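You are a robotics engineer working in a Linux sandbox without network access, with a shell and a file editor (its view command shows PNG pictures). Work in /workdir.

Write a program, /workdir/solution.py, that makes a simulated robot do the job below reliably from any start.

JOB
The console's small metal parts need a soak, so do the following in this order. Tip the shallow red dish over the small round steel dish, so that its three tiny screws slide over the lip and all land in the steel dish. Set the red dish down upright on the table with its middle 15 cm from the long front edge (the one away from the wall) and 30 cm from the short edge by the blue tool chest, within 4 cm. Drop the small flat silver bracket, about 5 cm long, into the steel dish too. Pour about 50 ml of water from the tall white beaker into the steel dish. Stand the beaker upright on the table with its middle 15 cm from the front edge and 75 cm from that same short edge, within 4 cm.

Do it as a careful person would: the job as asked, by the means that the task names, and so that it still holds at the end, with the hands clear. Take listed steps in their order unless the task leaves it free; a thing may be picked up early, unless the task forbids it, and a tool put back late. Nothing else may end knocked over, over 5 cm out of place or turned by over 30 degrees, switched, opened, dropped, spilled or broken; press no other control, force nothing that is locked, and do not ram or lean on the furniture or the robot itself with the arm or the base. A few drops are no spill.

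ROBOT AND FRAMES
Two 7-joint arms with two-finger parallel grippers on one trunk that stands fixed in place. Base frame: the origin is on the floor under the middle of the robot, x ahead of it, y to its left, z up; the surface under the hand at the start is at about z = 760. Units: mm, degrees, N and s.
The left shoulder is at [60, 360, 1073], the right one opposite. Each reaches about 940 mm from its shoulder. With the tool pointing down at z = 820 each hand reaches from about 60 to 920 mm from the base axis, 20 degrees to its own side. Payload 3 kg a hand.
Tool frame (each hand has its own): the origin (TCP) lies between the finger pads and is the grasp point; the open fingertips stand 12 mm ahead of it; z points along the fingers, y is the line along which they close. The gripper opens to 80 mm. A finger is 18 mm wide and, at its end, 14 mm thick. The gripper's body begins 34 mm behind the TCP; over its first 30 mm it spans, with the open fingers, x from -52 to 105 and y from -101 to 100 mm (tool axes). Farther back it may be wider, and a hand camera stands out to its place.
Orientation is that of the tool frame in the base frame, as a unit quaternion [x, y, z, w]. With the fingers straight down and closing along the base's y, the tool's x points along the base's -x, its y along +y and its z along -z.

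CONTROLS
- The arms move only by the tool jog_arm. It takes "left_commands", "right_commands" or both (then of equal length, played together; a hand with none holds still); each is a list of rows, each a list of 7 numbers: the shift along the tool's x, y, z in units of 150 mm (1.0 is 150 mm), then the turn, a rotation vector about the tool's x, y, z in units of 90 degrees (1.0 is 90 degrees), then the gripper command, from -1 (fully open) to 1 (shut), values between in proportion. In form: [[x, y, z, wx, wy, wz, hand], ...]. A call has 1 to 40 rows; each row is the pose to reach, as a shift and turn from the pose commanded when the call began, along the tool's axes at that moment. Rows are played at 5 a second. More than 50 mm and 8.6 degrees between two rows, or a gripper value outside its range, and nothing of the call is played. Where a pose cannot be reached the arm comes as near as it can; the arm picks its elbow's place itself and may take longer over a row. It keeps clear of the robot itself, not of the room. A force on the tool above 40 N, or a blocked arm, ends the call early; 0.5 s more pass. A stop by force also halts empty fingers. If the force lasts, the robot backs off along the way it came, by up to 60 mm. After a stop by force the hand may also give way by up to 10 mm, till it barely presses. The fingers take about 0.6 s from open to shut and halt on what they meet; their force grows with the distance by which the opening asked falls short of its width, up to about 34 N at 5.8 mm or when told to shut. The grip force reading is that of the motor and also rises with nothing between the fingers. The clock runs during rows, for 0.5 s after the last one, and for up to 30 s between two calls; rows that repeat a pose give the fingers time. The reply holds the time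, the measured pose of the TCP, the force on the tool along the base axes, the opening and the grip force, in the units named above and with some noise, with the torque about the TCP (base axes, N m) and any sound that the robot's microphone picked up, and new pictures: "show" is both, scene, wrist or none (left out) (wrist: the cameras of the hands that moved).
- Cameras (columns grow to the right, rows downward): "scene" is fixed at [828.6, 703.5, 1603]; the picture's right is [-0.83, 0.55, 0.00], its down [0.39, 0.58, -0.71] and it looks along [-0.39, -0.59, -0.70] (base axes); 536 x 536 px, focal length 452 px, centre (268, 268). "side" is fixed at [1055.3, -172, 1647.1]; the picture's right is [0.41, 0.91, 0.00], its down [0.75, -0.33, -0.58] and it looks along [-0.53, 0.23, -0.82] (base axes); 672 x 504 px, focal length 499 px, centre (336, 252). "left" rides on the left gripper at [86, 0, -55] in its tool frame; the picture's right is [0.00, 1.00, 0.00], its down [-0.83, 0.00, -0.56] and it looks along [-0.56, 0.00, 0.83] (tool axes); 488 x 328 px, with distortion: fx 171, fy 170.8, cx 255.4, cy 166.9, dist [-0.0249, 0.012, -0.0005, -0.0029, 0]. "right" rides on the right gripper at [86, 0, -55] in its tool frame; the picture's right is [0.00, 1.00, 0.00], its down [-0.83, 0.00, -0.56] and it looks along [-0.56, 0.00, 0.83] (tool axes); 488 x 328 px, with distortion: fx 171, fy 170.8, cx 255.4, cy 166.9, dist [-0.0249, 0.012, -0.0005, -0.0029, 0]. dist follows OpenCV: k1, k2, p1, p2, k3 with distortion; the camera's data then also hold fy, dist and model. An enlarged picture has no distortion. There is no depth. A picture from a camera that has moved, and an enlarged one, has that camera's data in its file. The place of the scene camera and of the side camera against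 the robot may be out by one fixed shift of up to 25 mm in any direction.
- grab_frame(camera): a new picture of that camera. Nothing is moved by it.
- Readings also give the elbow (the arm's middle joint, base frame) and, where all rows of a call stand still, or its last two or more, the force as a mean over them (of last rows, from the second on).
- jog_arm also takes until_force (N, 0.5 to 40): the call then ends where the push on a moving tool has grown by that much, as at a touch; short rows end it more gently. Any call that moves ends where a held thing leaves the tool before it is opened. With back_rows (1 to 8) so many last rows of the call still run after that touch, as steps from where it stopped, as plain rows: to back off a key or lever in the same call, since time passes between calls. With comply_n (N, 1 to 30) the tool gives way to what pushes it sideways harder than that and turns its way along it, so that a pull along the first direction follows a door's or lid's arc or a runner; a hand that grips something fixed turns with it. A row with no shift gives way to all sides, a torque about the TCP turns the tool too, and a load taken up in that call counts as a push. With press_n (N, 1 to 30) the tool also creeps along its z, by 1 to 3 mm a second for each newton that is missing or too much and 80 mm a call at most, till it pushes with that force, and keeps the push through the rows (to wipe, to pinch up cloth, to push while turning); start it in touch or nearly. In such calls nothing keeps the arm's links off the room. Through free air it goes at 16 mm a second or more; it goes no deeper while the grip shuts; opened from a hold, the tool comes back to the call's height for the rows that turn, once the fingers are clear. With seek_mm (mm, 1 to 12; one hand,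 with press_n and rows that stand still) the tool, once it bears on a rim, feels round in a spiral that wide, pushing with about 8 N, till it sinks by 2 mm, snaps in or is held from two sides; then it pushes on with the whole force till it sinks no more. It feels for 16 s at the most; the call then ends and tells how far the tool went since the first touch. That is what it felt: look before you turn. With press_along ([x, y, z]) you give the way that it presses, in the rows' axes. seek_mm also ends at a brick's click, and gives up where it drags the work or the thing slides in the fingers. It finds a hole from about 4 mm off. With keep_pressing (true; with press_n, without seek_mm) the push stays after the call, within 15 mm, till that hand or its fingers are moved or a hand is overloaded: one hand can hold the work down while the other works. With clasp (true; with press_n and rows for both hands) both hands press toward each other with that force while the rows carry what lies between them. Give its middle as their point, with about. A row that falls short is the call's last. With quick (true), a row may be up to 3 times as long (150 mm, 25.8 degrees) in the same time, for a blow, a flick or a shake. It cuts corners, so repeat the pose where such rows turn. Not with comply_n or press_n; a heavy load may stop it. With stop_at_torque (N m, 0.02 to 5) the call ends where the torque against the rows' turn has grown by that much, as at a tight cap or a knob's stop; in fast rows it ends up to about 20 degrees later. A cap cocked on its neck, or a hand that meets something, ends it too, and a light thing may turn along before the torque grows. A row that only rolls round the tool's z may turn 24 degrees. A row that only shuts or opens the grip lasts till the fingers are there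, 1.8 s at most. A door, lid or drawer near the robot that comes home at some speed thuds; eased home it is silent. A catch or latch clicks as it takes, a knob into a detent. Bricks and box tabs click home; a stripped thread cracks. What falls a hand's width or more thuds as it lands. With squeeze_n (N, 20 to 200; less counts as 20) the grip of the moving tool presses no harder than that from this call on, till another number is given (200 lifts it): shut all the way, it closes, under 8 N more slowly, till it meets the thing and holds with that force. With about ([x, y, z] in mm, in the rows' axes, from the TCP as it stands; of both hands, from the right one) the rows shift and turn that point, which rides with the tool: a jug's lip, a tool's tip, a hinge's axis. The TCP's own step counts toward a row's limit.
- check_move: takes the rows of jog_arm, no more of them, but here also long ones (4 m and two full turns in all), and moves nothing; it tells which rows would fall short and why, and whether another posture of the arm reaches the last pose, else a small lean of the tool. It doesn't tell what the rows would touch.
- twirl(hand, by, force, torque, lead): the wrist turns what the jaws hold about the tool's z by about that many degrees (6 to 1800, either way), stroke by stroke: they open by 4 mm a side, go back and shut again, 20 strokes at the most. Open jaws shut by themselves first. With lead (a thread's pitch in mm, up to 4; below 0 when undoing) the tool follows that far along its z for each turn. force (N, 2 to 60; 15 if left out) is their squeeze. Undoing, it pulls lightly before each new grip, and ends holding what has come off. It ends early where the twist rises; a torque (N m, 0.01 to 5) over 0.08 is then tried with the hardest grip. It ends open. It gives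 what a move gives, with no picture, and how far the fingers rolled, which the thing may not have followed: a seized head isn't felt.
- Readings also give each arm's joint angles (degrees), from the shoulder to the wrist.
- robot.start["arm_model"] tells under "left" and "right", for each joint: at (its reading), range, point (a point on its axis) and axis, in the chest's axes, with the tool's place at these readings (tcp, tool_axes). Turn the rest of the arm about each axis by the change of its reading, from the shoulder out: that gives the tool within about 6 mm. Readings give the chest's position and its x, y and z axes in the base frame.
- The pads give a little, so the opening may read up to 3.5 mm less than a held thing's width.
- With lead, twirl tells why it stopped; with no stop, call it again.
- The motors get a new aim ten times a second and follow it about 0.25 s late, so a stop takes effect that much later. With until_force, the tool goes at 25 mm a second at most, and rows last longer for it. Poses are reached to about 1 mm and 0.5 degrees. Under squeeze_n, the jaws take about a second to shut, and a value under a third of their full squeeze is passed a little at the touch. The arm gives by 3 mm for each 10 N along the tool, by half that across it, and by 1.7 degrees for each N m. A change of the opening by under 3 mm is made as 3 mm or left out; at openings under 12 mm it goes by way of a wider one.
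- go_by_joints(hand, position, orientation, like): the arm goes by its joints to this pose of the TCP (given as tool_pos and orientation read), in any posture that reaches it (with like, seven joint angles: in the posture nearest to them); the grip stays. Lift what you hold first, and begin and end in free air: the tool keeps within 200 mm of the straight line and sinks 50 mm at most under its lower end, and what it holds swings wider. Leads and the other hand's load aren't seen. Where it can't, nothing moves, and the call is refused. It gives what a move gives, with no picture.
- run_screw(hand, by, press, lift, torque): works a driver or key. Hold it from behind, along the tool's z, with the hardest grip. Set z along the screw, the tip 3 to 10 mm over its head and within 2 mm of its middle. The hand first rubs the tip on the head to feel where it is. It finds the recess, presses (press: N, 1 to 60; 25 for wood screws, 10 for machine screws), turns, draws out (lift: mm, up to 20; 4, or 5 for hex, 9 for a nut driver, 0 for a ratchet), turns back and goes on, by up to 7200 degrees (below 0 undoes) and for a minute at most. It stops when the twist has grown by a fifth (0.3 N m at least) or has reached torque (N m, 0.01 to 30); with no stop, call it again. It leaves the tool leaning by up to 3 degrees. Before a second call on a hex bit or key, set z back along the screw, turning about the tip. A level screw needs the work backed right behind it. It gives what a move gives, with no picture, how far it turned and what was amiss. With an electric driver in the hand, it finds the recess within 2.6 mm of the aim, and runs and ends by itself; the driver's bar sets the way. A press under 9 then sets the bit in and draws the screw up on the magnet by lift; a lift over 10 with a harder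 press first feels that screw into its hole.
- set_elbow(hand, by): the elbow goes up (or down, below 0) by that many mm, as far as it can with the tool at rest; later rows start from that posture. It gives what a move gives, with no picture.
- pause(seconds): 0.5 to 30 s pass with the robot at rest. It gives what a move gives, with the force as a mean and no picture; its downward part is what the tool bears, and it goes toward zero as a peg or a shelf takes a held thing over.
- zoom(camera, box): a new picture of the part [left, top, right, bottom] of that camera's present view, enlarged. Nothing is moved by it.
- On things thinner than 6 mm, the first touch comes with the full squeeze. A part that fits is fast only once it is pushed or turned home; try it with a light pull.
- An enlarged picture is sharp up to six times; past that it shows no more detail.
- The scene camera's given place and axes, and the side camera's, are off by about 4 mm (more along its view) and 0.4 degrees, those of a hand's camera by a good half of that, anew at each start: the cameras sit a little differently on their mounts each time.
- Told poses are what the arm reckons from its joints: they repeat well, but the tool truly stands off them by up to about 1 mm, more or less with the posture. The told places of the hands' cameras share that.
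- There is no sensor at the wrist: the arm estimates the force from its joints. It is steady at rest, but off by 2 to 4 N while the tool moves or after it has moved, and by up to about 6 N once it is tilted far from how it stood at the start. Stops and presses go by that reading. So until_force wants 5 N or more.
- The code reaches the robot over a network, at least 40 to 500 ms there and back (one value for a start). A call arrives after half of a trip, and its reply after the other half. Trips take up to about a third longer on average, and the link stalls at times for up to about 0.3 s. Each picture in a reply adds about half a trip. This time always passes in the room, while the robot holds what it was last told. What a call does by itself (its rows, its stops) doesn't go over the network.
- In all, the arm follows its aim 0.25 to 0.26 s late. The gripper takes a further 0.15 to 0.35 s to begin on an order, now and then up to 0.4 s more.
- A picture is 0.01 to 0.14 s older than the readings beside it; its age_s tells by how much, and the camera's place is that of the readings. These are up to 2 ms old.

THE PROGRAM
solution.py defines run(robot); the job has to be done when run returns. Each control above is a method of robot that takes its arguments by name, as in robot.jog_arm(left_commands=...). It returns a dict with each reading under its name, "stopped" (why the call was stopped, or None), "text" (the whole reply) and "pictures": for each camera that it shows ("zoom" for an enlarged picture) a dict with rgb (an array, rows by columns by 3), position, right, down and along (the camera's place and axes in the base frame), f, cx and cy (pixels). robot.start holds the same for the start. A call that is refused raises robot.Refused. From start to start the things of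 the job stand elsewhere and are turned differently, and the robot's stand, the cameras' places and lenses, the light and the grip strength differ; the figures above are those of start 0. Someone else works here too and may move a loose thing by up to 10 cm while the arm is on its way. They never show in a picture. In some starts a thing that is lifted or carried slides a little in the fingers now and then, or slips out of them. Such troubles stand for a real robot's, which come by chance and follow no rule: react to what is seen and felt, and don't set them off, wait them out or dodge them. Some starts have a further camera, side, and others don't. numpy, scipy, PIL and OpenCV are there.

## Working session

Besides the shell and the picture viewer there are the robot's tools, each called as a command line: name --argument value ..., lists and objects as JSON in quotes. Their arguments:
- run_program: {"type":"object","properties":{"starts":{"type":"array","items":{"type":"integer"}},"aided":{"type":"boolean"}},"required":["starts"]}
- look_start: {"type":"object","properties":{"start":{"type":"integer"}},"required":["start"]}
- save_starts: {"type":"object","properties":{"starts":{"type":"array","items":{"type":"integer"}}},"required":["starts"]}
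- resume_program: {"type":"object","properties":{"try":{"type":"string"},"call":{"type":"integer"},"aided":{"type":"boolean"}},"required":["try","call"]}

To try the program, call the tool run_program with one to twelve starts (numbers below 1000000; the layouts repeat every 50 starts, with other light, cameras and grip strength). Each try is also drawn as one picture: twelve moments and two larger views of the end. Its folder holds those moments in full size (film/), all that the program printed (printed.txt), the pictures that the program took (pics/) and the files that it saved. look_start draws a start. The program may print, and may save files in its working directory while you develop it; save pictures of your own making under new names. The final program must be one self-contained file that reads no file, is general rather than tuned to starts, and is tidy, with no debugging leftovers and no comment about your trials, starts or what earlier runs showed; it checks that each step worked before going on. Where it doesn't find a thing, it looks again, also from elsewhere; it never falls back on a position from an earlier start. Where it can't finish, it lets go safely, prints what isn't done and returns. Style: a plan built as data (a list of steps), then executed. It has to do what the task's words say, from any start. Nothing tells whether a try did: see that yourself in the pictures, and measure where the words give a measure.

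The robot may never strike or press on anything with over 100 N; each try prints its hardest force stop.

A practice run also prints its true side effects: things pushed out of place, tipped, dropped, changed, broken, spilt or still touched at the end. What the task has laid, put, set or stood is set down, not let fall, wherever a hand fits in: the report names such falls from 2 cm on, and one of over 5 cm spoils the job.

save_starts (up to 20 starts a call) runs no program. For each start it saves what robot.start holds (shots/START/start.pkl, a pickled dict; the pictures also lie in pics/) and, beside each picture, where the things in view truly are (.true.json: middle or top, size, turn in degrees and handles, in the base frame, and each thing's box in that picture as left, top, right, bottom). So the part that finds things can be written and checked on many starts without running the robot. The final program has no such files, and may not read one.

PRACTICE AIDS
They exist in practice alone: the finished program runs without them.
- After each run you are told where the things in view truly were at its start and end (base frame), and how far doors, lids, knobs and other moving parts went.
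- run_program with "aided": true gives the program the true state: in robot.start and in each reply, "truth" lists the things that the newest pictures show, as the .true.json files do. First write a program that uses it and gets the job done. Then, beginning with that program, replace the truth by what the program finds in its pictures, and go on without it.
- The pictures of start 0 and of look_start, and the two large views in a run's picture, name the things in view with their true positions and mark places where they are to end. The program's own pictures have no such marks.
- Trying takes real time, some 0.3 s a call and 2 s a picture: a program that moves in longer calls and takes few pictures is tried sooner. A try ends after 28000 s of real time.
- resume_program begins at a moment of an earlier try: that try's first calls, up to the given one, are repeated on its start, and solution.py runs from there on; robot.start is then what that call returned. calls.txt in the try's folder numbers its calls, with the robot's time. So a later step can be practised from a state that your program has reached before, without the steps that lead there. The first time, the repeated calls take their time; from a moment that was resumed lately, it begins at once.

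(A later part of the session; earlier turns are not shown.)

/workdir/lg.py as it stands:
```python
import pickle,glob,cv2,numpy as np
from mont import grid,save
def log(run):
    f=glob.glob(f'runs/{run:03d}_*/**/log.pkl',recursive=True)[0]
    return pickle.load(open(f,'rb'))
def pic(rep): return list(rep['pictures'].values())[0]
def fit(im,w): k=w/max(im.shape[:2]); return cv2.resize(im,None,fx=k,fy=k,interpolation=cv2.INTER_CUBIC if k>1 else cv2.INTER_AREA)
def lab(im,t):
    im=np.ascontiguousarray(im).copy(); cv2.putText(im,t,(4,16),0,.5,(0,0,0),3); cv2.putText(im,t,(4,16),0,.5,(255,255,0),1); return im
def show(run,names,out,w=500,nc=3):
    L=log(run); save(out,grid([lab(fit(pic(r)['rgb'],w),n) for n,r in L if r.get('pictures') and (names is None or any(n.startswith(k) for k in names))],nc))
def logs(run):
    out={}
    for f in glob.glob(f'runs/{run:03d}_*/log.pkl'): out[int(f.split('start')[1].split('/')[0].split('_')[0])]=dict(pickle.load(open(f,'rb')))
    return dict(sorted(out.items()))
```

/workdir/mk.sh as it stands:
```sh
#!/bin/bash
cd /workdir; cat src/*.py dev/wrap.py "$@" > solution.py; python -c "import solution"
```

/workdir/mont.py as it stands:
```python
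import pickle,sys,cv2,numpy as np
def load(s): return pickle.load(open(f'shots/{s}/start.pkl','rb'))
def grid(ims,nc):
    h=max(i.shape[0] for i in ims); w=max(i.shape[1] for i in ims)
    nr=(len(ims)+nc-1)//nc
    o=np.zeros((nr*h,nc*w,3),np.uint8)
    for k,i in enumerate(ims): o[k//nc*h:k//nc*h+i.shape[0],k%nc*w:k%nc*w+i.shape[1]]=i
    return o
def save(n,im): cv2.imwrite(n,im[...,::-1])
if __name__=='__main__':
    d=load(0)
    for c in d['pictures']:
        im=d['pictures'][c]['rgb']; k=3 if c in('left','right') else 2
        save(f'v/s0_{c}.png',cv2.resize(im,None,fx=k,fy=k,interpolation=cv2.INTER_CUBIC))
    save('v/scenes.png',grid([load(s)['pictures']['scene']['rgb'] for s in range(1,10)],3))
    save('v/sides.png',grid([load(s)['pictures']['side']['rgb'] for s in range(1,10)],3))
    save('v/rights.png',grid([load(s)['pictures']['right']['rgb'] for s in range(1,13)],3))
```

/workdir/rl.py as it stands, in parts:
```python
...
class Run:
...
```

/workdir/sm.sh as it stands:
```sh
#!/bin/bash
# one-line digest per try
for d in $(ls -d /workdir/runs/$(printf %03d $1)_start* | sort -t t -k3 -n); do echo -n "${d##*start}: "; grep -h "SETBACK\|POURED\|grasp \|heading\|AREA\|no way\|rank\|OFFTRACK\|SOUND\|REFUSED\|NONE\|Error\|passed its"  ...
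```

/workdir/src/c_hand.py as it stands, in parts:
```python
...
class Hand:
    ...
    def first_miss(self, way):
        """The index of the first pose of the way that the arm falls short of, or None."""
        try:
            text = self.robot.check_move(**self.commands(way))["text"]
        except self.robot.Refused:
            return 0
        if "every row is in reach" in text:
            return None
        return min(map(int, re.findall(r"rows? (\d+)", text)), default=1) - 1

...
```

run_program --starts '[1,35,37,36]' --aided true

```text
start 1: the program ran to its end; ended at 400 s after 342 calls; force stops 0; side effects: none; picture: runs/017_start1/film.png
truly, at the start (base frame, mm): screw dish middle [740.0, -140.0, 770.0], turned -90.0 degrees; steel rinse dish middle [416.0, -113.0, 778.0], turned -66.0 degrees; work table middle [780.0, 300.0, 383.0], turned -90.0 degrees; drive bracket middle [537.0, 66.0, 765.0], turned -129.0 degrees; water beaker middle [371.0, 91.0, 825.0], turned 7.0 degrees; alcohol bottle cap middle [574.0, 222.0, 924.0], turned -89.0 degrees; isopropyl alcohol bottle middle [574.0, 222.0, 844.0], turned -89.0 degrees; flux bottle nozzle cap middle [580.0, 284.0, 857.0], turned -90.0 degrees; cooling fan rotor middle [725.0, 163.0, 813.0], turned to -0.0 degrees (shut 0.0, open 360.0); console front cover middle [630.0, 201.0, 785.0], turned -90.0 degrees; flux bottle middle [580.0, 284.0, 803.0], turned -90.0 degrees; soldering station power key middle [690.0, -222.0, 846.0], slid to -0.0 (shut 0.0, open 2.0); yellow jumper wire middle [768.0, 327.0, 835.0]; temperature dial middle [732.0, -274.0, 853.0], turned to -120.0 degrees (shut -120.0, open 120.0); red jumper wire middle [772.0, 316.0, 829.0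]; green jumper wire middle [766.0, 313.0, 822.0]
truly, at the end (base frame, mm): screw dish middle [421.0, -268.0, 770.0], turned 50.0 degrees; steel rinse dish middle [416.0, -113.0, 778.0], turned -67.0 degrees; work table middle [780.0, 300.0, 383.0], turned -90.0 degrees; drive bracket middle [426.0, -113.0, 769.0], turned -138.0 degrees; water beaker middle [421.0, 181.0, 825.0], turned 8.0 degrees; alcohol bottle cap middle [574.0, 222.0, 924.0], turned -89.0 degrees; flux bottle nozzle cap middle [580.0, 284.0, 857.0], turned -90.0 degrees; flux bottle middle [580.0, 284.0, 803.0], turned -90.0 degrees; brass wool middle [670.0, -460.0, 782.0], slid to -0.0 (shut 0.0, open 12.0); isopropyl alcohol bottle middle [574.0, 222.0, 844.0], turned -89.0 degrees; brass wool tip cleaner middle [670.0, -460.0, 774.0], turned -90.0 degrees; soldering iron middle [707.0, -365.0, 800.0], turned 0.0 degrees; resistor bundle middle [657.0, 393.0, 765.0], turned -88.0 degrees
truly, parts that move: cooling fan rotor turns from 0 (shut) to 360 (open) degrees: -0 at the start, -0 to -0 on the way, -0 at the end; soldering station power key slides from 0 (shut) to 2 (open) mm: -0 at the start, -0 to -0 on the way, -0 at the end; temperature dial turns from -120 (shut) to 120 (open) degrees: -120 at the start, -120 to -120 on the way, -120 at the end; brass wool slides from 0 (shut) to 12 (open) mm: -0 at the start, -0 to -0 on the way, -0 at the end; resistor box lid turns from 0 (shut) to 105 (open) degrees: -0 at the start, -0 to -0 on the way, -0 at the end; fume extractor key slides from 0 (shut) to 2 (open) mm: -0 at the start, -0 to -0 on the way, -0 at the end
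tip the screws into the steel dish: the red dish is sliding out of the fingers

start 35: the program ran to its end; ended at 305 s after 224 calls; force stops 0; side effects: none; picture: runs/017_start35/film.png
truly, at the start (base frame, mm): screw dish middle [740.0, -140.0, 770.0], turned -90.0 degrees; steel rinse dish middle [540.0, -16.0, 778.0], turned 125.0 degrees; work table middle [780.0, 300.0, 383.0], turned -90.0 degrees; drive bracket middle [656.0, 15.0, 765.0], turned -16.0 degrees; water beaker middle [486.0, 383.0, 825.0], turned -96.0 degrees; alcohol bottle cap middle [574.0, 222.0, 924.0], turned -88.0 degrees; flux bottle nozzle cap middle [580.0, 284.0, 857.0], turned -90.0 degrees; isopropyl alcohol bottle middle [574.0, 222.0, 844.0], turned -88.0 degrees; soldering station power key middle [690.0, -222.0, 846.0], slid to -0.0 (shut 0.0, open 2.0); flux bottle middle [580.0, 284.0, 803.0], turned -90.0 degrees; temperature dial middle [732.0, -274.0, 853.0], turned to -120.0 degrees (shut -120.0, open 120.0); console front cover middle [630.0, 201.0, 785.0], turned -90.0 degrees; yellow jumper wire middle [768.0, 327.0, 835.0]; red jumper wire middle [771.0, 317.0, 829.0]; black jumper wire middle [774.0, 324.0, 830.0]; green jumper wire middle [766.0, 313.0, 822.0]
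truly, at the end (base frame, mm): screw dish middle [417.0, -272.0, 770.0], turned -80.0 degrees; steel rinse dish middle [540.0, -16.0, 778.0], turned 125.0 degrees; work table middle [780.0, 300.0, 383.0], turned -90.0 degrees; drive bracket middle [542.0, -19.0, 769.0], turned 25.0 degrees; water beaker middle [417.0, 180.0, 825.0], turned -86.0 degrees; alcohol bottle cap middle [574.0, 222.0, 924.0], turned -88.0 degrees; flux bottle nozzle cap middle [580.0, 284.0, 857.0], turned -90.0 degrees; flux bottle middle [580.0, 284.0, 803.0], turned -90.0 degrees; brass wool middle [670.0, -460.0, 782.0], slid to -0.0 (shut 0.0, open 12.0); isopropyl alcohol bottle middle [574.0, 222.0, 844.0], turned -88.0 degrees; brass wool tip cleaner middle [670.0, -460.0, 774.0], turned -90.0 degrees; soldering iron middle [707.0, -365.0, 800.0], turned 0.0 degrees; resistor bundle middle [656.0, 393.0, 765.0], turned -88.0 degrees; resistor box lid middle [718.0, 385.0, 791.0], turned to -0.0 degrees (shut 0.0, open 105.0)
truly, parts that move: soldering station power key slides from 0 (shut) to 2 (open) mm: -0 at the start, -0 to -0 on the way, -0 at the end; temperature dial turns from -120 (shut) to 120 (open) degrees: -120 at the start, -120 to -120 on the way, -120 at the end; brass wool slides from 0 (shut) to 12 (open) mm: -0 at the start, -0 to -0 on the way, -0 at the end; cooling fan rotor turns from 0 (shut) to 360 (open) degrees: -0 at the start, -0 to -0 on the way, -0 at the end; resistor box lid turns from 0 (shut) to 105 (open) degrees: -0 at the start, -0 to -0 on the way, -0 at the end; fume extractor key slides from 0 (shut) to 2 (open) mm: -0 at the start, -0 to -0 on the way, -0 at the end; near box latch turns from 0 (shut) to 90 (open) degrees: -0 at the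 start, -0 to -0 on the way, -0 at the end

start 37: the program ran to its end; ended at 317 s after 240 calls; force stops 0; side effects: none; picture: runs/017_start37/film.png
truly, at the start (base frame, mm): screw dish middle [690.0, -90.0, 770.0], turned -90.0 degrees; steel rinse dish middle [440.0, 44.0, 778.0], turned 112.0 degrees; work table middle [730.0, 350.0, 383.0], turned -90.0 degrees; drive bracket middle [542.0, 48.0, 765.0], turned 156.0 degrees; water beaker middle [269.0, 350.0, 825.0], turned -109.0 degrees; alcohol bottle cap middle [524.0, 272.0, 924.0], turned -89.0 degrees; soldering station power key middle [640.0, -172.0, 846.0], slid to -0.0 (shut 0.0, open 2.0); temperature dial middle [682.0, -224.0, 853.0], turned to -120.0 degrees (shut -120.0, open 120.0); flux bottle nozzle cap middle [530.0, 334.0, 857.0], turned -90.0 degrees; isopropyl alcohol bottle middle [524.0, 272.0, 844.0], turned -89.0 degrees; soldering station middle [670.0, -200.0, 802.0], turned -90.0 degrees; flux bottle middle [530.0, 334.0, 803.0], turned -90.0 degrees; console front cover middle [580.0, 251.0, 785.0], turned -90.0 degrees; soldering iron middle [657.0, -315.0, 800.0], turned 0.0 degrees; soldering iron lead middle [530.0, -206.0, 769.0]; cooling fan rotor middle [675.0, 213.0, 813.0], turned to -0.0 degrees (shut 0.0, open 360.0)
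truly, at the end (base frame, mm): screw dish middle [371.0, -210.0, 770.0], turned 115.0 degrees; steel rinse dish middle [440.0, 44.0, 778.0], turned 112.0 degrees; work table middle [730.0, 350.0, 383.0], turned -90.0 degrees; drive bracket middle [447.0, 47.0, 769.0], turned 133.0 degrees; water beaker middle [368.0, 241.0, 825.0], turned -95.0 degrees; alcohol bottle cap middle [524.0, 272.0, 924.0], turned -89.0 degrees; flux bottle nozzle cap middle [530.0, 334.0, 857.0], turned -90.0 degrees; flux bottle middle [530.0, 334.0, 803.0], turned -90.0 degrees; isopropyl alcohol bottle middle [524.0, 272.0, 844.0], turned -89.0 degrees; brass wool middle [620.0, -410.0, 782.0], slid to -0.0 (shut 0.0, open 12.0); resistor bundle middle [607.0, 443.0, 765.0], turned -88.0 degrees; brass wool tip cleaner middle [620.0, -410.0, 774.0], turned -90.0 degrees; resistor box lid middle [669.0, 435.0, 791.0], turned to -0.0 degrees (shut 0.0, open 105.0); programmer board middle [711.0, 455.0, 814.0], turned 82.0 degrees; yellow jumper wire middle [718.0, 377.0, 835.0]; antistatic foam block middle [696.0, 448.0, 799.0], turned -19.0 degrees
truly, parts that move: soldering station power key slides from 0 (shut) to 2 (open) mm: -0 at the start, -0 to -0 on the way, -0 at the end; temperature dial turns from -120 (shut) to 120 (open) degrees: -120 at the start, -120 to -120 on the way, -120 at the end; cooling fan rotor turns from 0 (shut) to 360 (open) degrees: -0 at the start, -0 to -0 on the way, -0 at the end; brass wool slides from 0 (shut) to 12 (open) mm: -0 at the start, -0 to -0 on the way, -0 at the end; resistor box lid turns from 0 (shut) to 105 (open) degrees: -0 at the start, -0 to -0 on the way, -0 at the end; fume extractor key slides from 0 (shut) to 2 (open)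 mm: -0 at the start, -0 to -0 on the way, -0 at the end

start 36: the program ran to its end; ended at 322 s after 224 calls; force stops 0; side effects: none; picture: runs/017_start36/film.png
truly, at the start (base frame, mm): screw dish middle [790.0, -140.0, 770.0], turned -90.0 degrees; steel rinse dish middle [556.0, -66.0, 778.0], turned 53.0 degrees; work table middle [830.0, 300.0, 383.0], turned -90.0 degrees; drive bracket middle [674.0, 5.0, 765.0], turned -165.0 degrees; water beaker middle [554.0, 81.0, 825.0], turned 42.0 degrees; alcohol bottle cap middle [624.0, 222.0, 924.0], turned -89.0 degrees; flux bottle nozzle cap middle [630.0, 284.0, 857.0], turned -90.0 degrees; isopropyl alcohol bottle middle [624.0, 222.0, 844.0], turned -89.0 degrees; flux bottle middle [630.0, 284.0, 803.0], turned -90.0 degrees; console front cover middle [680.0, 201.0, 785.0], turned -90.0 degrees; cooling fan rotor middle [775.0, 163.0, 813.0], turned to -0.0 degrees (shut 0.0, open 360.0); yellow jumper wire middle [818.0, 327.0, 835.0]; red jumper wire middle [822.0, 316.0, 829.0]; green jumper wire middle [816.0, 313.0, 822.0]; black jumper wire middle [824.0, 323.0, 830.0]; brown jumper wire middle [828.0, 327.0, 828.0]
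truly, at the end (base frame, mm): screw dish middle [465.0, -268.0, 770.0], turned -174.0 degrees; steel rinse dish middle [556.0, -66.0, 778.0], turned 53.0 degrees; work table middle [830.0, 300.0, 383.0], turned -90.0 degrees; drive bracket middle [560.0, -61.0, 769.0], turned -90.0 degrees; water beaker middle [470.0, 183.0, 825.0], turned -4.0 degrees; alcohol bottle cap middle [624.0, 222.0, 924.0], turned -89.0 degrees; flux bottle nozzle cap middle [630.0, 284.0, 857.0], turned -90.0 degrees; flux bottle middle [630.0, 284.0, 803.0], turned -90.0 degrees; isopropyl alcohol bottle middle [624.0, 222.0, 844.0], turned -89.0 degrees; brass wool middle [720.0, -460.0, 782.0], slid to -0.0 (shut 0.0, open 12.0)
truly, parts that move: cooling fan rotor turns from 0 (shut) to 360 (open) degrees: -0 at the start, -0 to -0 on the way, -0 at the end; resistor box lid turns from 0 (shut) to 105 (open) degrees: -0 at the start, -0 to -0 on the way, -0 at the end; soldering station power key slides from 0 (shut) to 2 (open) mm: -0 at the start, -0 to -0 on the way, -0 at the end; temperature dial turns from -120 (shut) to 120 (open) degrees: -120 at the start, -120 to -120 on the way, -120 at the end; brass wool slides from 0 (shut) to 12 (open) mm: -0 at the start, -0 to -0 on the way, -0 at the end; fume extractor key slides from 0 (shut) to 2 (open) mm: -0 at the start, -0 to -0 on the way, -0 at the end
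```

```bash
cd /workdir; ./sm.sh 17; grep -h "CAL\|bite\|seat\|shut" runs/017_start{1,37}/notes.txt | sed 's/  */ /g' | cut -c1-110
```

```text
1: AREA red 263;gR 6 18 [-15 -18 -10];h-45;SB@103 red is sliding out of fingers;AREA red 290;gR 41 18 [-75 18 0]; rank 21 283 214;h-15;AREA red 0;A247;A247;gR 27 32 [36 0 0];A1279; rank 1 6 3;gL 102 30 [-0 -1 -0];h-90;sight left steel 0 NONE;POURED 44;
35: AREA red 276;gR 2 18 [0 -18 0];h-75;AREA red 0;A267;A256;gR 5 62 [74 -0 -0];A1184;gL 86 30 [0 -1 0];h-75;sight left steel 0 NONE;POURED 54;
36: AREA red 274;gR 1 18 [30 -18 0];h-135;AREA red 0;A288;A280;gR 11 62 [106 -0 -0];A1187;gL 37 30 [15 -1 -0];h-120;sight left steel 0 NONE;POURED 54;
37: AREA red 276;gR 9 18 [15 -18 12];h105; rank 4 27 15;AREA red 0;A300;A310;gR 11 62 [66 0 20];A1286;gL 79 30 [-14 -1 25];h-90;sight left steel 0 NONE;POURED 48;
[62 87s] CAL right [ 1.7 -0.5 0.7] 0.09
[76 104s] CAL left [ 1. 0.5 -2. ] 0.04
[97 160s] bite 7.30 [ 749.4 -101.2 778.8] [-1.5, -0.2, -0.5]
[98 162s] shut 3.00 [ 749.5 -101. 779.2] [-1.1, -0.5, 1.4] [30.7, 59.4, -8.7, 70.4, -15.6, 56.0, 48.5]
[100 163s] seat 0.00 1.48 err [-1.4 -0.4 0.5] tilt 4/4 2.60
[103 172s] seat 9.08 1.48 err [-3.5 -3.8 -1.8] tilt 0/7 2.00
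[108 177s] seat 1.72 1.48 err [-2.4 -3.7 -1. ] tilt 0/7 2.00
[132 210s] bite 7.90 [306.1 -45. 777.4] [-1.8, -0.1, 0.3]
[133 212s] shut 3.30 [306.2 -45. 777.8] [-0.7, -0.3, 4.0] [-97.0, -23.5, 164.3, 158.0, 37.0, -14.6, 107.4]
[135 213s] seat 0.00 10.56 err [-0.8 -0.3 6.7] tilt 4/5 3.00
[216 238s] seat 0.06 10.56 err [-2. 1.3 6. ] tilt 0/2 2.60
[218 241s] seat -1.42 10.56 err [ 4.4 -0.7 5.4] tilt 56/56 2.60
[222 249s] seat -1.19 10.56 err [ 4.1 -1.7 5. ] tilt 56/56 2.60
[226 258s] seat -0.06 10.56 err [ 0. -2.4 7. ] tilt 0/2 2.60
[260 298s] shut 13.50 [526.7 53. 773.1] [-0.6, 1.5, 1.0] [-78.1, -82.4, 106.5, 103.0, 86.2, 72.3, -33.4]
[301 348s] shut 4.60 [371.8 138.2 868. ] [-0.7, 3.8, 2.6] [9.7, -3.9, 26.7, 160.1, 8.8, 22.4, 28.2]
[302 348s] seat 0.00 1.15 err [ 0. -1.1 0.4] tilt 0/0 4.60
[304 350s] seat 0.15 1.15 err [ 0.9 -1.1 1. ] tilt 0/1 4.60
[307 353s] seat 0.00 1.15 err [ 0.2 -1.1 0.7] tilt 0/1 4.60
[309 357s] seat 1.37 1.15 err [ 1.1 -0.8 -0.7] tilt 48/49 4.60
[314 363s] seat 1.07 1.15 err [ 1. -1.3 -1.2] tilt 49/49 4.60
[318 371s] seat 0.15 1.15 err [ 0.5 -0.9 0.3] tilt 0/1 4.60
[62 83s] CAL right [-0.5 -1.2 7.3] 0.15
[76 100s] CAL left [-0.8 -0. 2.3] 0.18
[97 153s] bite 6.50 [677.1 -51.5 778.1] [-2.7, -0.4, 2.2]
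[98 155s] shut 4.10 [677.3 -51.4 778.4] [-2.7, -0.1, 2.4] [33.3, 58.1, -4.6, 70.2, -10.9, 69.2, 22.6]
[100 156s] seat 0.00 7.71 err [1.8 1.5 0.6] tilt 4/4 3.70
[103 164s] seat -1.37 7.71 err [-1.2 -0.6 0.2] tilt 0/1 3.70
[105 168s] seat -1.25 7.71 err [-1.9 0.3 0.3] tilt 56/57 3.70
[109 175s] seat -0.83 7.71 err [-2.3 0.1 0.6] tilt 56/56 3.70
[113 182s] seat -2.32 7.71 err [-0.4 -1.7 0.7] tilt 0/1 3.70
[162 224s] shut 43.20 [541.4 52.2 775.8] [-1.4, -1.2, 1.3] [-108.2, -56.5, 143.2, 87.3, 25.2, 65.4, -37.1]
[199 268s] shut 5.10 [281.3 395.4 876.8] [0.5, 0.3, 0.3] [-69.0, -63.6, 83.0, 166.3, 53.4, 78.3, -62.3]
[200 268s] seat 0.00 7.54 err [ 0.1 -1.2 0.2] tilt 0/0 5.10
[202 269s] seat -0.46 7.54 err [ 0.7 -2.6 0.3] tilt 0/1 5.10
[205 274s] seat -1.67 7.54 err [ 1.4 -1.5 0. ] tilt 0/1 5.10
[207 278s] seat 1.67 7.54 err [ 1.3 -1.3 -0.8] tilt 51/52 5.10
[212 284s] seat 2.28 7.54 err [ 0.9 -1.6 -1.1] tilt 52/52 5.10
[216 290s] seat -0.76 7.54 err [ 0.6 -1.8 0.8] tilt 0/1 5.10
```

```bash
cd /workdir; grep -h "sight" runs/017_start{35,36}/notes.txt | sed 's/ tilt 0\/0//; s/  */ /g; s/\[ /[/g; s/ \]/]/g; s/sight //; s/ dish//' | cut -c1-100
```

```text
[54 75s] right steel 0.82 1.00 3.09 [540.9 -19.2] err [0.9 -3.2 -0.5] 
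[58 77s] right steel 0.81 1.00 3.32 [539.5 -19.] err [-0.5 -3. -0.5] 
[62 80s] right steel 0.77 1.00 3.10 [537.9 -17.4] err [-2.1 -1.4 -0.5] 
[68 88s] left beaker 0.85 1.00 0.10 [484.9 386.2] err [-1.1 3.2 0.] 
[72 91s] left beaker 0.83 1.00 0.07 [482.9 384.] err [-3.1 1. 0.] 
[76 94s] left beaker 0.85 1.00 0.08 [483.6 380.9] err [-2.4 -2.1 0.] 
[82 127s] right steel 0.84 0.99 0.11 [540.3 -17.3] err [0.3 -1.3 -0.5] 
[86 130s] right red 0.90 0.93 0.03 [739.2 -141.1] err [-0.8 -1.1 -0.5] 
[91 137s] right red 0.81 0.83 -0.50 [738.8 -140.1] err [-1.2 -0.1 -0.5] 
[94 141s] right red 0.52 0.64 -0.58 [737.9 -139.8] err [-2.1 0.2 -0.5] 
[107 157s] right steel 0.30 0.98 -0.40 [539.6 -16.1] err [-0.4 -0.1 -0.5] 
[120 181s] right red 0.95 1.00 0.36 [416.5 -272.5] err [-0.5 -0.5 -0.5] 
[124 184s] right steel 0.82 1.00 0.13 [540.2 -16.7] err [0.2 -0.7 -0.5] 
[128 187s] right red 0.95 0.99 0.37 [416.6 -272.6] err [-0.4 -0.6 -0.5] 
[132 190s] right steel 0.82 1.00 0.17 [540.1 -17.] err [0.1 -1. -0.5] 
[136 194s] right bracket 0.66 0.62 1 [656. 14.] err [0. -1. 0.] 0 deg 
[141 204s] right bracket 0.57 0.59 1 [655. 14.5] err [-1. -0.5 0.] -2 deg 
[144 210s] right bracket 0.49 0.54 1 [654.5 14.] err [-1.5 -1. 0.] 0 deg 
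[151 220s] right steel 0.16 1.00 -0.25 [539.6 -16.8] err [-0.4 -0.8 -0.5] 
[158 226s] right steel 0.81 1.00 0.06 [540. -17.4] err [0. -1.4 -0.5] 
[165 238s] left steel 0.77 1.00 -0.02 [540.3 -16.] err [0.3 0. -0.5] 
[169 242s] left beaker 0.67 0.97 -0.11 [486.1 382.1] err [0.1 -0.9 0.] 
[173 244s] left beaker 0.62 0.98 -0.09 [486.3 382.7] err [0.3 -0.3 0.] 
[178 250s] left beaker 0.42 0.97 0.20 [486.2 383.3] err [0.2 0.3 0.] 
[181 252s] left beaker 0.28 0.82 0.08 [486.6 383.6] err [0.6 0.6 0.] 
[192 267s] left steel 0.01 NONE
[194 267s] right steel 0.49 0.93 0.09 [540.8 -19.5] err [0.8 -3.5 -0.5] 
[208 287s] left beaker 0.73 0.97 -0.13 [416.9 180.4] err [-0.1 0.4 0.] 
[212 289s] left beaker 0.72 0.98 -0.06 [416.4 180.7] err [-0.6 0.7 0.] 
[216 291s] left beaker 0.83 1.00 0.16 [416.4 180.1] err [-0.6 0.1 0.] 
[222 301s] right red 0.95 0.99 0.53 [416.6 -272.9] err [-0.4 -0.9 -0.5] 
[54 77s] right steel 0.84 1.00 -0.64 [552.9 -64.9] err [-3.1 1.1 -0.5] 
[58 80s] right steel 0.84 1.00 -0.39 [554.2 -63.5] err [-1.8 2.5 -0.5] 
[62 83s] right steel 0.82 1.00 -0.59 [557.4 -63.3] err [1.4 2.7 -0.5] 
[68 93s] left beaker 0.85 1.00 -3.32 [553.2 83.8] err [-0.8 2.8 0.] 
[72 96s] left beaker 0.83 1.00 -3.16 [552.1 81.7] err [-1.9 0.7 0.] 
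[76 100s] left beaker 0.83 1.00 -3.06 [553. 79.5] err [-1. -1.5 0.] 
[82 134s] right steel 0.85 1.00 0.09 [556. -66.4] err [0. -0.4 -0.5] 
[86 140s] right red 0.85 0.90 -0.17 [789.3 -140.5] err [-0.7 -0.5 -0.5] 
[91 148s] right red 0.74 0.90 -0.64 [788.2 -140.6] err [-1.8 -0.6 -0.5] 
[94 153s] right red 0.52 0.85 -0.95 [787.7 -140.8] err [-2.3 -0.8 -0.5] 
[107 169s] right steel 0.36 0.99 -0.13 [556. -66.4] err [-0. -0.4 -0.5] 
[120 196s] right red 0.95 0.87 -0.13 [464.8 -268.3] err [-0.2 -0.3 -0.5] 
[124 198s] right steel 0.81 1.00 0.08 [556.3 -66.2] err [0.3 -0.2 -0.5] 
[128 201s] right red 0.94 0.91 -0.72 [464.7 -268.3] err [-0.3 -0.3 -0.5] 
[132 204s] right steel 0.83 1.00 0.10 [556.1 -66.6] err [0.1 -0.6 -0.5] 
[136 207s] right bracket 0.64 0.60 1 [673.5 4.] err [-0.5 -1. 0.] 1 deg 
[141 217s] right bracket 0.61 0.61 1 [674.5 4.5] err [0.5 -0.5 0.] -1 deg 
[144 223s] right bracket 0.47 0.54 1 [673.5 3.] err [-0.5 -2. 0.] -1 deg 
[151 233s] right steel 0.18 1.00 -0.44 [556.4 -67.1] err [0.4 -1.1 -0.5] 
[158 240s] right steel 0.83 1.00 0.03 [555.9 -66.3] err [-0.1 -0.3 -0.5] 
[165 253s] left steel 0.80 1.00 -0.38 [556.6 -65.1] err [0.6 0.9 -0.5] 
[169 256s] left beaker 0.60 0.96 -0.42 [554.3 81.6] err [0.3 0.6 0.] 
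[173 258s] left beaker 0.64 0.94 -0.27 [554.8 81.5] err [0.8 0.5 0.] 
[178 265s] left beaker 0.53 0.97 -0.20 [554.4 82.1] err [0.4 1.1 0.] 
[181 268s] left beaker 0.28 0.60 -1.10 [555.5 82.4] err [1.5 1.4 0.] 
[192 282s] left steel 0.01 NONE
[194 282s] right steel 0.55 0.97 2.88 [555.2 -65.8] err [-0.8 0.2 -0.5] 
[208 305s] left beaker 0.75 0.99 -0.28 [470.6 183.8] err [0.6 0.8 0.] 
[212 307s] left beaker 0.74 0.98 -0.15 [470.6 183.8] err [0.6 0.8 0.] 
[216 310s] left beaker 0.83 1.00 -0.14 [469.8 183.7] err [-0.2 0.7 0.] 
[222 318s] right red 0.95 0.88 -0.01 [464.5 -268.6] err [-0.5 -0.6 -0.5] 
```

```bash
cd /workdir; cat > cm.py <<'E'
from rl import *
r=Run(int(sys.argv[1]),int(sys.argv[2])); last=None
for i,(n,k,rep) in enumerate(r.log):
    if n=='check_move' and 'every row' not in rep['text']:
        t=re.sub(r'\s+',' ',rep['text'])[:int(sys.argv[3])]
        key=re.sub(r'[\d, .-]+','',t)
        if key!=last: print(i,len(list(k.values())[0]),t)
        last=key
E
python cm.py 17 37 330; python cm.py 17 1 260 | head -12; python - <<'E'
from rl import *
for s in (37,1):
  r=Run(17,s); last=None
  for i,(n,k,rep) in enumerate(r.log):
    if n=='jog_arm' and 'right_commands' in k:
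        q=np.array(rep['right_joint angles'])
        if last is None or abs(q-last).max()>50: print(s,i,np.int32(rep['right_tool_pos']),q.astype(int),np.int32(rep['right_elbow'])); last=q
print(r.log[0][2]['arm_model']['right'])
E
```

```text
117 12 right hand would fall short: row 8, 9, 10, 11, 12 (row 8: joint 2, 7 at its end (1 is at the shoulder); short by 3.0 mm and 9.0 degrees; another posture of the arm reaches the last pose)
120 12 right hand would fall short: row 6, 7, 8, 9, 10, 11, 12 (row 6: the arm would meet the robot's body; short by 7.0 mm and 4.0 degrees; another posture of the arm reaches the last pose)
121 16 right hand would fall short: row 8, 9, 10, 11, 12, 13, 14, 15, 16 (row 8: joint 2, 7 at its end (1 is at the shoulder); short by 2.0 mm and 7.0 degrees; another posture of the arm reaches the last pose)
128 12 right hand would fall short: row 6, 7, 8, 9, 10, 11, 12 (row 6: the arm would meet the robot's body; short by 14.0 mm and 8.0 degrees; another posture of the arm reaches the last pose)
129 20 right hand would fall short: row 8, 9, 10, 11, 12, 13, 14, 15, 16, 17, 18, 19, 20 (row 8: joint 2, 7 at its end (1 is at the shoulder); short by 2.0 mm and 6.0 degrees; another posture of the arm reaches the last pose)
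136 27 right hand would fall short: row 4, 5, 6, 7, 8, 9, 10, 11, 12, 13, 14, 15, 16, 17, 18, 19, 20, 21, 24, 25, 26, 27 (row 4: joint 3, 7 at its end (1 is at the shoulder); short by 33.0 mm and 10.0 degrees; another posture of the arm reaches the last pose)
145 23 right hand would fall short: row 7, 8, 9, 10, 11, 12, 13, 14, 15, 16, 17, 18, 19 (row 7: the arm would meet the robot's body; short by 5.0 mm and 5.0 degrees; another posture of the arm reaches the last pose)
147 24 right hand would fall short: row 6, 7, 8, 9, 10, 11, 12, 13, 14, 15, 16, 17, 18, 19, 20, 21, 22, 23, 24 (row 6: joint 7 at its end (1 is at the shoulder); short by 3.0 mm and 3.0 degrees; another posture of the arm reaches the last pose)
150 22 right hand would fall short: row 5, 6, 7, 8, 9, 10, 11, 12, 13, 14, 15, 16, 17, 18, 19, 20 (row 5: the arm would meet the robot's body; short by 29.0 mm and 15.0 degrees; another posture of the arm reaches the last pose)
151 28 right hand would fall short: row 4, 5, 6, 7, 8, 9, 10, 11, 12, 13, 14, 15, 16, 17, 18, 19, 20, 21, 22, 24, 25, 26, 27, 28 (row 4: joint 3, 7 at its end (1 is at the shoulder); short by 38.0 mm and 14.0 degrees; another posture of the arm reaches the last pose)
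153 31 right hand would fall short: row 7, 8, 9, 10, 11, 12, 13, 14, 15, 16, 17, 18, 19, 20, 21, 22, 23, 24, 25, 26, 27, 28, 29, 30, 31 (row 7: joint 3, 7 at its end (1 is at the shoulder); short by 12.0 mm and 3.0 degrees; another posture of the arm reaches the last
154 31 right hand would fall short: row 6, 7, 8, 9, 10, 11, 12, 13, 14, 15, 16, 17, 18, 19, 20, 21, 22, 23, 24, 25, 26, 27, 28, 29, 30, 31 (row 6: joint 3, 7 at its end (1 is at the shoulder); short by 13.0 mm and 3.0 degrees; another posture of the arm reaches the l
155 31 right hand would fall short: row 8, 9, 10, 11, 12, 13, 14, 15, 16, 17, 18, 19, 20, 21, 22, 23, 24, 25, 26, 27, 28, 29, 30, 31 (row 8: joint 3, 7 at its end (1 is at the shoulder); short by 9.0 mm and 2.0 degrees; another posture of the arm reaches the last pos
156 25 right hand would fall short: row 7, 8, 9, 10, 11, 12, 13, 14, 15, 16, 17, 18, 19, 20, 21, 22, 23, 24, 25 (row 7: joint 2, 7 at its end (1 is at the shoulder); short by 3.0 mm and 4.0 degrees; another posture of the arm reaches the last pose)
157 25 right hand would fall short: row 7, 8, 9, 10, 11, 12, 13, 14, 15, 16, 17, 18, 19, 20, 21, 22 (row 7: the arm would meet the robot's body; short by 7.0 mm and 6.0 degrees; another posture of the arm reaches the last pose)
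159 27 right hand would fall short: row 7, 8, 9, 10, 11, 12, 13, 14, 15, 16, 17, 18, 19, 20, 21, 22, 23, 24, 25, 26, 27 (row 7: joint 2, 7 at its end (1 is at the shoulder); short by 7.0 mm and 7.0 degrees; another posture of the arm reaches the last pose)
160 27 right hand would fall short: row 8, 9, 10, 11, 12, 13, 14, 15, 16, 17, 18, 19, 20, 21, 22, 23, 24, 25 (row 8: the arm would meet the robot's body; short by 10.0 mm and 7.0 degrees; another posture of the arm reaches the last pose)
37 2 [ 472 -130 1178] [ 17  -4   7 105   9  96  24] [ 110 -333 1394]
37 64 [ 449 -480 1140] [ 14 -30 -27 135 -14  72 -89] [ -25 -422 1381]
37 80 [440 110 946] [ 41  26  14  99 -17  70 -26] [ 205 -204 1321]
37 102 [ 479 -100  790] [ -27   40   40  138  -69    1 -119] [ 308 -426 1274]
37 104 [455 -12 871] [   7   28   45  122  -61   68 -107] [ 252 -274 1323]
37 110 [ 480 -100  791] [ -27   39   40  138  -67    0 -121] [ 308 -427 1275]
37 112 [ 397 -239  790] [ -74   49   61  155  -61   24 -178] [ 200 -595 1250]
37 134 [ 370 -147  930] [-99  12 138 150 -27  54 -30] [ 113 -379 1394]
37 138 [440 107 946] [-92 -31 140 100   8  69 -44] [ 120 -144 1310]
37 176 [ 449 -479 1139] [-117   62  125  131  -46   93  -60] [  -1 -619 1263]
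1 2 [ 471 -129 1178] [ 10  -4  14 105   9  97  24] [ 111 -330 1393]
1 64 [ 449 -480 1139] [  9 -29 -22 135 -11  72 -92] [ -23 -406 1385]
1 80 [418 -47 946] [ 26   4  19 130 -16  58 -34] [ 142 -290 1381]
1 84 [737 -77 930] [ 20  48   9  65 -23  76 -54] [ 327 -245 1221]
1 88 [749 -92 864] [ 31  50  -8  72 -15  61  47] [ 319 -215 1209]
1 102 [311  -8 789] [ 59  18  -4 144 -65  24  70] [ 153 -209 1346]
1 115 [450 -57 945] [ 50   9 -10 123  -4  64 -18] [ 156 -267 1371]
1 123 [299 -48 862] [-29 -15  94 164  23   3 118] [  21 -244 1375]
1 127 [298 -47 804] [-82 -18 152 159  44  -9 102] [  74 -185 1349]
1 217 [359 -98 871] [-76 -28 108 137  50  74  99] [  96 -175 1340]
1 223 [270 -75 788] [-32 -48 121 156  81  19 119] [-125 -157 1251]
1 225 [ 421 -309  789] [-89 -66 102 153 101  83 -62] [ 136  -61 1182]
1 248 [601  64 920] [-104  -75   99   69   75  104    8] [ 213  -80 1142]
1 263 [ 410 -120  819] [-55 -73  99 143  87  70 -49] [ -46  -60 1149]
1 274 [ 449 -481 1139] [ -68  -38   41  134   24   76 -124] [  57 -204 1360]
{'at': [2.8, -18.91, 4.44, 123.27, 1.48, 75.57, 6.69], 'range': [[-164.0, 164.0], [-99.0, 99.0], [-164.0, 164.0], [6.0, 174.0], [-164.0, 164.0], [-33.0, 179.0], [-209.0, 119.0]], 'point': [[60.0, -360.0, 0.0], [60.0, -360.0, 0.0], [-42.3, -365.0, 299.0], [35.1, -354.8, 325.6], [424.7, -307.3, 309.9], [424.7, -307.3, 309.9], [512.2, -297.1, 203.0]], 'axis': [[0.0, 0.0, 1.0], [-0.0489, 0.9988, 0.0], [-0.3236, -0.0159, 0.9461], [-0.122, 0.9922, -0.0251], [0.962, 0.112, -0.2489], [-0.1156, 0.9933, 0.0], [0.0004, 0.0, -1.0]], 'slides': [False, False, False, False, False, False, False], 'tcp': [512.2, -297.1, 103.0], 'tool_axes': [[-1.0, 0.0009, -0.0004], [0.0009, 1.0, 0.0], [0.0004, 0.0, -1.0]]}
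```

```bash
cd /workdir; cat > jq.py <<'E'
from rl import *
r=Run(int(sys.argv[1]),int(sys.argv[2])); side=sys.argv[3]; last=None
for i,(n,k,rep) in enumerate(r.log):
    if i>=int(sys.argv[4]) and (side+'_commands' in k or k.get('hand')==side) and n!='check_move' and side+'_elbow' in rep:
        q=np.array(rep[side+'_joint angles'])
        if last is None or abs(q-last).max()>25 or n!='jog_arm': print(i,n[:3],rep['time_s'],np.int32(rep[side+'_tool_pos']),q.astype(int),np.int32(rep[side+'_elbow']),(rep['stopped'] or '')[:60]); last=q
E
python jq.py 17 37 left 170; echo; python jq.py 15 37 left 135; for s in 1 35 36; do grep tilted runs/017_start$s/notes.txt; done
```

```text
179 jog 246.8 [441 -20 945] [ 25  16  24 116 -20  64 -29] [ 190  261 1356] 
183 jog 251.6 [254 357 948] [-46 -90  66 173  52  97 -72] [-101   77 1103] 
187 jog 254.8 [254 350 949] [-51 -85  63 172  52 100 -45] [ -75   69 1132] 
204 jog 274.1 [441 206 893] [-79 -62  92 132  60  93 -26] [  92   69 1218] 
206 jog 277.8 [441 125 909] [-76 -80  97 105  35 108   6] [  66   35 1113] 
213 jog 287.1 [439 208 889] [-79 -56  93 133  56  88 -24] [  94   83 1242] 
221 jog 297.3 [371 238 969] [-46 -72  68 158  63  81 -26] [ -87   97 1198] 
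226 jog 301.6 [369 240 970] [-43 -68  66 159  60  77 -54] [ -91  110 1221] 
230 jog 304.4 [ 425  208 1041] [-61 -57  70 132  40  93 -46] [   9  101 1264] 
234 jog 308.0 [ 449  480 1140] [ -60  -34   35  134   19   75 -119] [  41  231 1372] 

137 jog 205.2 [294 392 958] [-67 -70  68 161  41  91 -62] [  19   65 1207] 
150 jog 220.6 [395 210 891] [-72 -64  87 141  65  95 -16] [  55   65 1212] 
152 jog 224.4 [419 123 912] [-79 -78  97 104  38 116  16] [  84   39 1128] 
158 jog 230.1 [417 129 935] [-69 -63  85 131  65 100  -5] [  40   69 1220] 
160 jog 233.3 [366 200 891] [-63 -63  87 143  59  91 -33] [  10   70 1216] 
168 jog 244.1 [506  44 946] [-81 -65  92 108  64  98  -6] [  97   62 1203] 
176 jog 248.9 [359 156 969] [-40 -76  71 153  67  85 -15] [-118  105 1172] 
181 jog 253.3 [360 158 969] [-42 -80  71 153  69  89  13] [-114   95 1152] 
186 jog 258.2 [371 202 952] [-44 -70  72 156  67  80 -37] [ -91   99 1199] 
205 jog 280.2 [421 211 891] [-58 -71  86 151  80  75   0] [ -27   62 1178] 
[221 249s] tilted 56 104 [358.4 -99.2 871.2] [-77.9, -26.9, 109.3, 137.7, 49.8, 73.9, 100.0]
[313 363s] tilted 48.48 61.11 [418.9 -26.1 905. ] [35.8, 34.8, 24.3, 98.2, -34.1, 95.3, 72.7]
[108 164s] tilted 56 104 [524.4  41.1 871.5] [2.6, 30.2, 35.3, 120.1, 34.6, 27.9, -12.6]
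[195 272s] tilted 49.19 61.82 [518.1  64.8 906.9] [25.5, 37.6, 20.2, 92.3, -32.8, 97.8, 71.0]
[108 179s] tilted 56 104 [598.2 -24.4 871.4] [53.6, 29.0, -16.4, 117.6, 90.0, 9.8, -0.3]
[195 288s] tilted 51.28 63.95 [599.1  10.1 904.1] [44.4, 36.6, 0.8, 95.2, -50.9, 73.7, 41.8]
```

View /workdir/runs/017_start37/film.png

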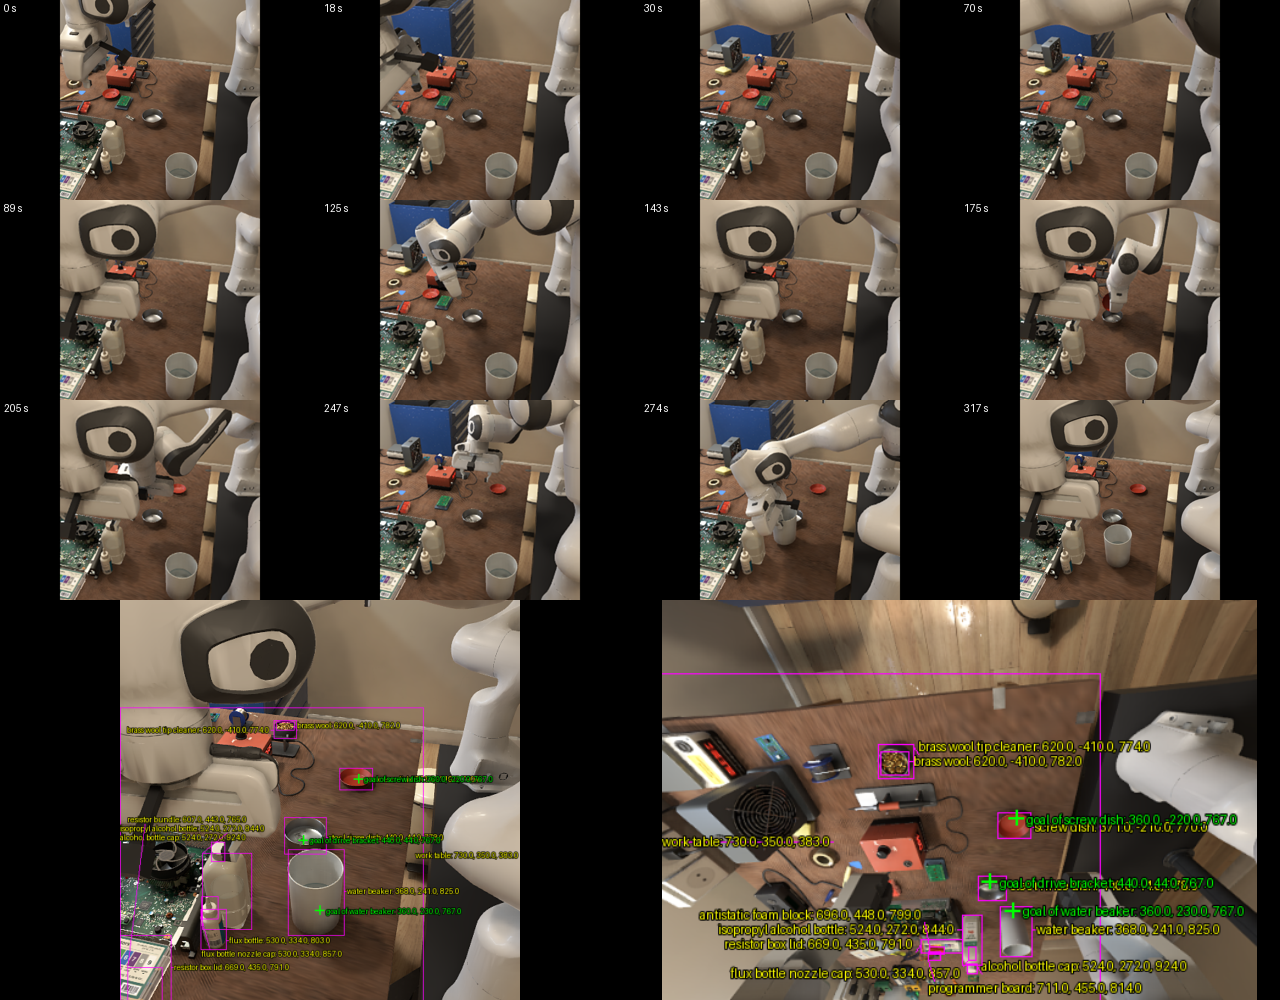

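```bash
cd /workdir; sed -n 203,207p runs/017_start37/calls.txt | cut -c1-100; cat > dev/x3.py <<'E'
def run(robot):
    def show(t,r,s): print(t,r['time_s'],np.array(r[s+'_tool_pos']),np.int32(r[s+'_joint angles']),np.int32(r[s+'_elbow']),r.get('stopped'),r['text'].split('\n')[0][:150])
    r=robot.start; show('start',r,'left'); show('start',r,'right')
    for k in range(2):
        try: show('elbow',robot.set_elbow(hand='left',by=300),'left')
        except robot.Refused as e: print('refused',e)
    try: show('joints',robot.go_by_joints(hand='right',position=r['right_tool_pos'],orientation=r['right_orientation'],like=[-15,-25,0,135,0,70,-100]),'right')
    except robot.Refused as e: print('refused',e)
    try: show('elbow',robot.set_elbow(hand='right',by=300),'right')
    except robot.Refused as e: print('refused',e)
    try: show('joints',robot.go_by_joints(hand='right',position=r['right_tool_pos'],orientation=r['right_orientation'],like=[0,-20,0,130,0,70,0]),'right')
    except robot.Refused as e: print('refused',e)
E
./mk.sh dev/x3.py
```

```text
203 270.7 s check_move
204 274.1 s jog_arm
205 274.2 s grab_frame
206 277.8 s jog_arm
207 278.0 s grab_frame
```

resume_program --try "017_start37" --call 204

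```text
start 37: the program ran to its end; ended at 286 s after 5 calls; force stops 0; side effects: water jug is still touched; picture: runs/018_start37/film.png
truly, at the start (base frame, mm): screw dish middle [690.0, -90.0, 770.0], turned -90.0 degrees; steel rinse dish middle [440.0, 44.0, 778.0], turned 112.0 degrees; work table middle [730.0, 350.0, 383.0], turned -90.0 degrees; drive bracket middle [542.0, 48.0, 765.0], turned 156.0 degrees; water beaker middle [269.0, 350.0, 825.0], turned -109.0 degrees; alcohol bottle cap middle [524.0, 272.0, 924.0], turned -89.0 degrees; soldering station power key middle [640.0, -172.0, 846.0], slid to -0.0 (shut 0.0, open 2.0); temperature dial middle [682.0, -224.0, 853.0], turned to -120.0 degrees (shut -120.0, open 120.0); flux bottle nozzle cap middle [530.0, 334.0, 857.0], turned -90.0 degrees; isopropyl alcohol bottle middle [524.0, 272.0, 844.0], turned -89.0 degrees; soldering station middle [670.0, -200.0, 802.0], turned -90.0 degrees; flux bottle middle [530.0, 334.0, 803.0], turned -90.0 degrees; console front cover middle [580.0, 251.0, 785.0], turned -90.0 degrees; soldering iron middle [657.0, -315.0, 800.0], turned 0.0 degrees; soldering iron lead middle [530.0, -206.0, 769.0]; cooling fan rotor middle [675.0, 213.0, 813.0], turned to -0.0 degrees (shut 0.0, open 360.0)
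truly, at the end (base frame, mm): screw dish middle [371.0, -210.0, 770.0], turned 115.0 degrees; steel rinse dish middle [440.0, 44.0, 778.0], turned 112.0 degrees; work table middle [730.0, 350.0, 383.0], turned -90.0 degrees; drive bracket middle [447.0, 47.0, 769.0], turned 133.0 degrees; water beaker middle [441.0, 162.0, 842.0], turned -94.0 degrees; alcohol bottle cap middle [524.0, 272.0, 924.0], turned -89.0 degrees; isopropyl alcohol bottle middle [524.0, 272.0, 844.0], turned -89.0 degrees; flux bottle nozzle cap middle [530.0, 334.0, 857.0], turned -90.0 degrees; console front cover middle [580.0, 251.0, 785.0], turned -90.0 degrees; flux bottle middle [530.0, 334.0, 803.0], turned -90.0 degrees; cooling fan rotor middle [675.0, 213.0, 813.0], turned to -0.0 degrees (shut 0.0, open 360.0); opened games console middle [724.0, 246.0, 794.0], turned -90.0 degrees; resistor bundle middle [607.0, 443.0, 765.0], turned -88.0 degrees; green jumper wire middle [716.0, 363.0, 822.0]; practice board middle [605.0, -45.0, 770.0], turned -90.0 degrees; red jumper wire middle [722.0, 366.0, 829.0]
truly, parts that move: soldering station power key slides from 0 (shut) to 2 (open) mm: -0 at the start, -0 to -0 on the way, -0 at the end; temperature dial turns from -120 (shut) to 120 (open) degrees: -120 at the start, -120 to -120 on the way, -120 at the end; cooling fan rotor turns from 0 (shut) to 360 (open) degrees: -0 at the start, -0 to -0 on the way, -0 at the end; brass wool slides from 0 (shut) to 12 (open) mm: -0 at the start, -0 to -0 on the way, -0 at the end; resistor box lid turns from 0 (shut) to 105 (open) degrees: -0 at the start, -0 to -0 on the way, -0 at the end; fume extractor key slides from 0 (shut) to 2 (open) mm: -0 at the start, -0 to -0 on the way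, -0 at the end
start 274.1 [440.9 207.  893.8] [-79 -62  92 132  60  93 -26] [  92   69 1218] None time_s: 274.1
start 274.1 [ 449.2 -480.  1139.3] [-117   62  125  131  -46   94  -60] [  -1 -619 1262] None time_s: 274.1
elbow 276.2 [441.3 206.7 893.7] [-108  -10  126  136   19   61    3] [ 155  279 1374] None time_s: 276.2
elbow 277.2 [441.2 206.8 893.6] [-107  -10  126  136   19   62    3] [ 156  278 1373] None time_s: 277.2
joints 282.3 [ 449.  -479.8 1138.9] [ -14  -27   -2  136   -1   71 -101] [  -9 -346 1392] None time_s: 282.3
elbow 283.2 [ 449.1 -479.9 1138.8] [ -14  -27   -2  136   -1   71 -101] [  -8 -346 1392] None time_s: 283.2
joints 286.4 [ 449.4 -479.6 1139.4] [ 68 -70 -55 130 -52 100 -55] [  21 -647 1224] None time_s: 286.4
```

```bash
cd /workdir; python - <<'E'
from rl import *
for s in (37,35):
  r=Run(17,s)
  for i,(n,k,rep) in enumerate(r.log):
    for side in ('left','right'):
      if n=='jog_arm' and side+'_commands' in k and abs(rep[side+'_tool_pos'][2]-1140)<2 and abs(abs(rep[side+'_tool_pos'][1])-480)<2:
        print(s,i,side,rep[side+'_orientation'],np.int32(rep[side+'_joint angles']))
print(r.log[0][2]['arm_model']['left']['range'],r.log[0][2]['arm_model']['left']['axis'][-1])
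E
```

```text
37 50 left [0.678, 0.735, 0.002, 0.0] [ -4 -27 -10 135  -5  71 -97]
37 64 right [-0.676, 0.737, 0.0, 0.001] [ 14 -30 -27 135 -14  72 -89]
37 78 left [0.676, 0.737, -0.001, 0.001] [  3 -28 -17 135  -8  71 -94]
37 176 right [-0.676, 0.737, 0.0, 0.001] [-117   62  125  131  -46   93  -60]
37 177 right [-0.676, 0.737, 0.0, 0.001] [-117   62  125  131  -46   93  -60]
37 234 left [0.676, 0.737, -0.002, 0.0] [ -60  -34   35  134   19   75 -119]
37 240 right [-0.676, 0.737, 0.001, -0.001] [-117   62  125  131  -46   94  -60]
35 50 left [0.676, 0.737, -0.001, 0.003] [ -3 -27 -11 135  -5  71 -97]
35 64 right [-0.678, 0.736, 0.001, 0.001] [  8 -29 -22 135 -11  72 -92]
35 78 left [0.675, 0.738, 0.001, 0.0] [ -3 -27 -11 135  -5  71 -97]
35 160 right [-0.676, 0.737, 0.0, 0.001] [ 34 -38 -42 134 -25  77 -79]
35 161 right [-0.676, 0.737, 0.0, 0.001] [ 34 -38 -42 134 -25  77 -79]
35 218 left [0.675, 0.738, -0.003, -0.001] [  0 -27 -14 135  -7  72 -95]
35 224 right [-0.677, 0.736, 0.001, 0.001] [ 33 -38 -41 134 -24  77 -80]
[[-164.0, 164.0], [-99.0, 99.0], [-164.0, 164.0], [6.0, 174.0], [-164.0, 164.0], [-33.0, 179.0], [-209.0, 119.0]] [0.0001, -0.0001, 1.0]
```

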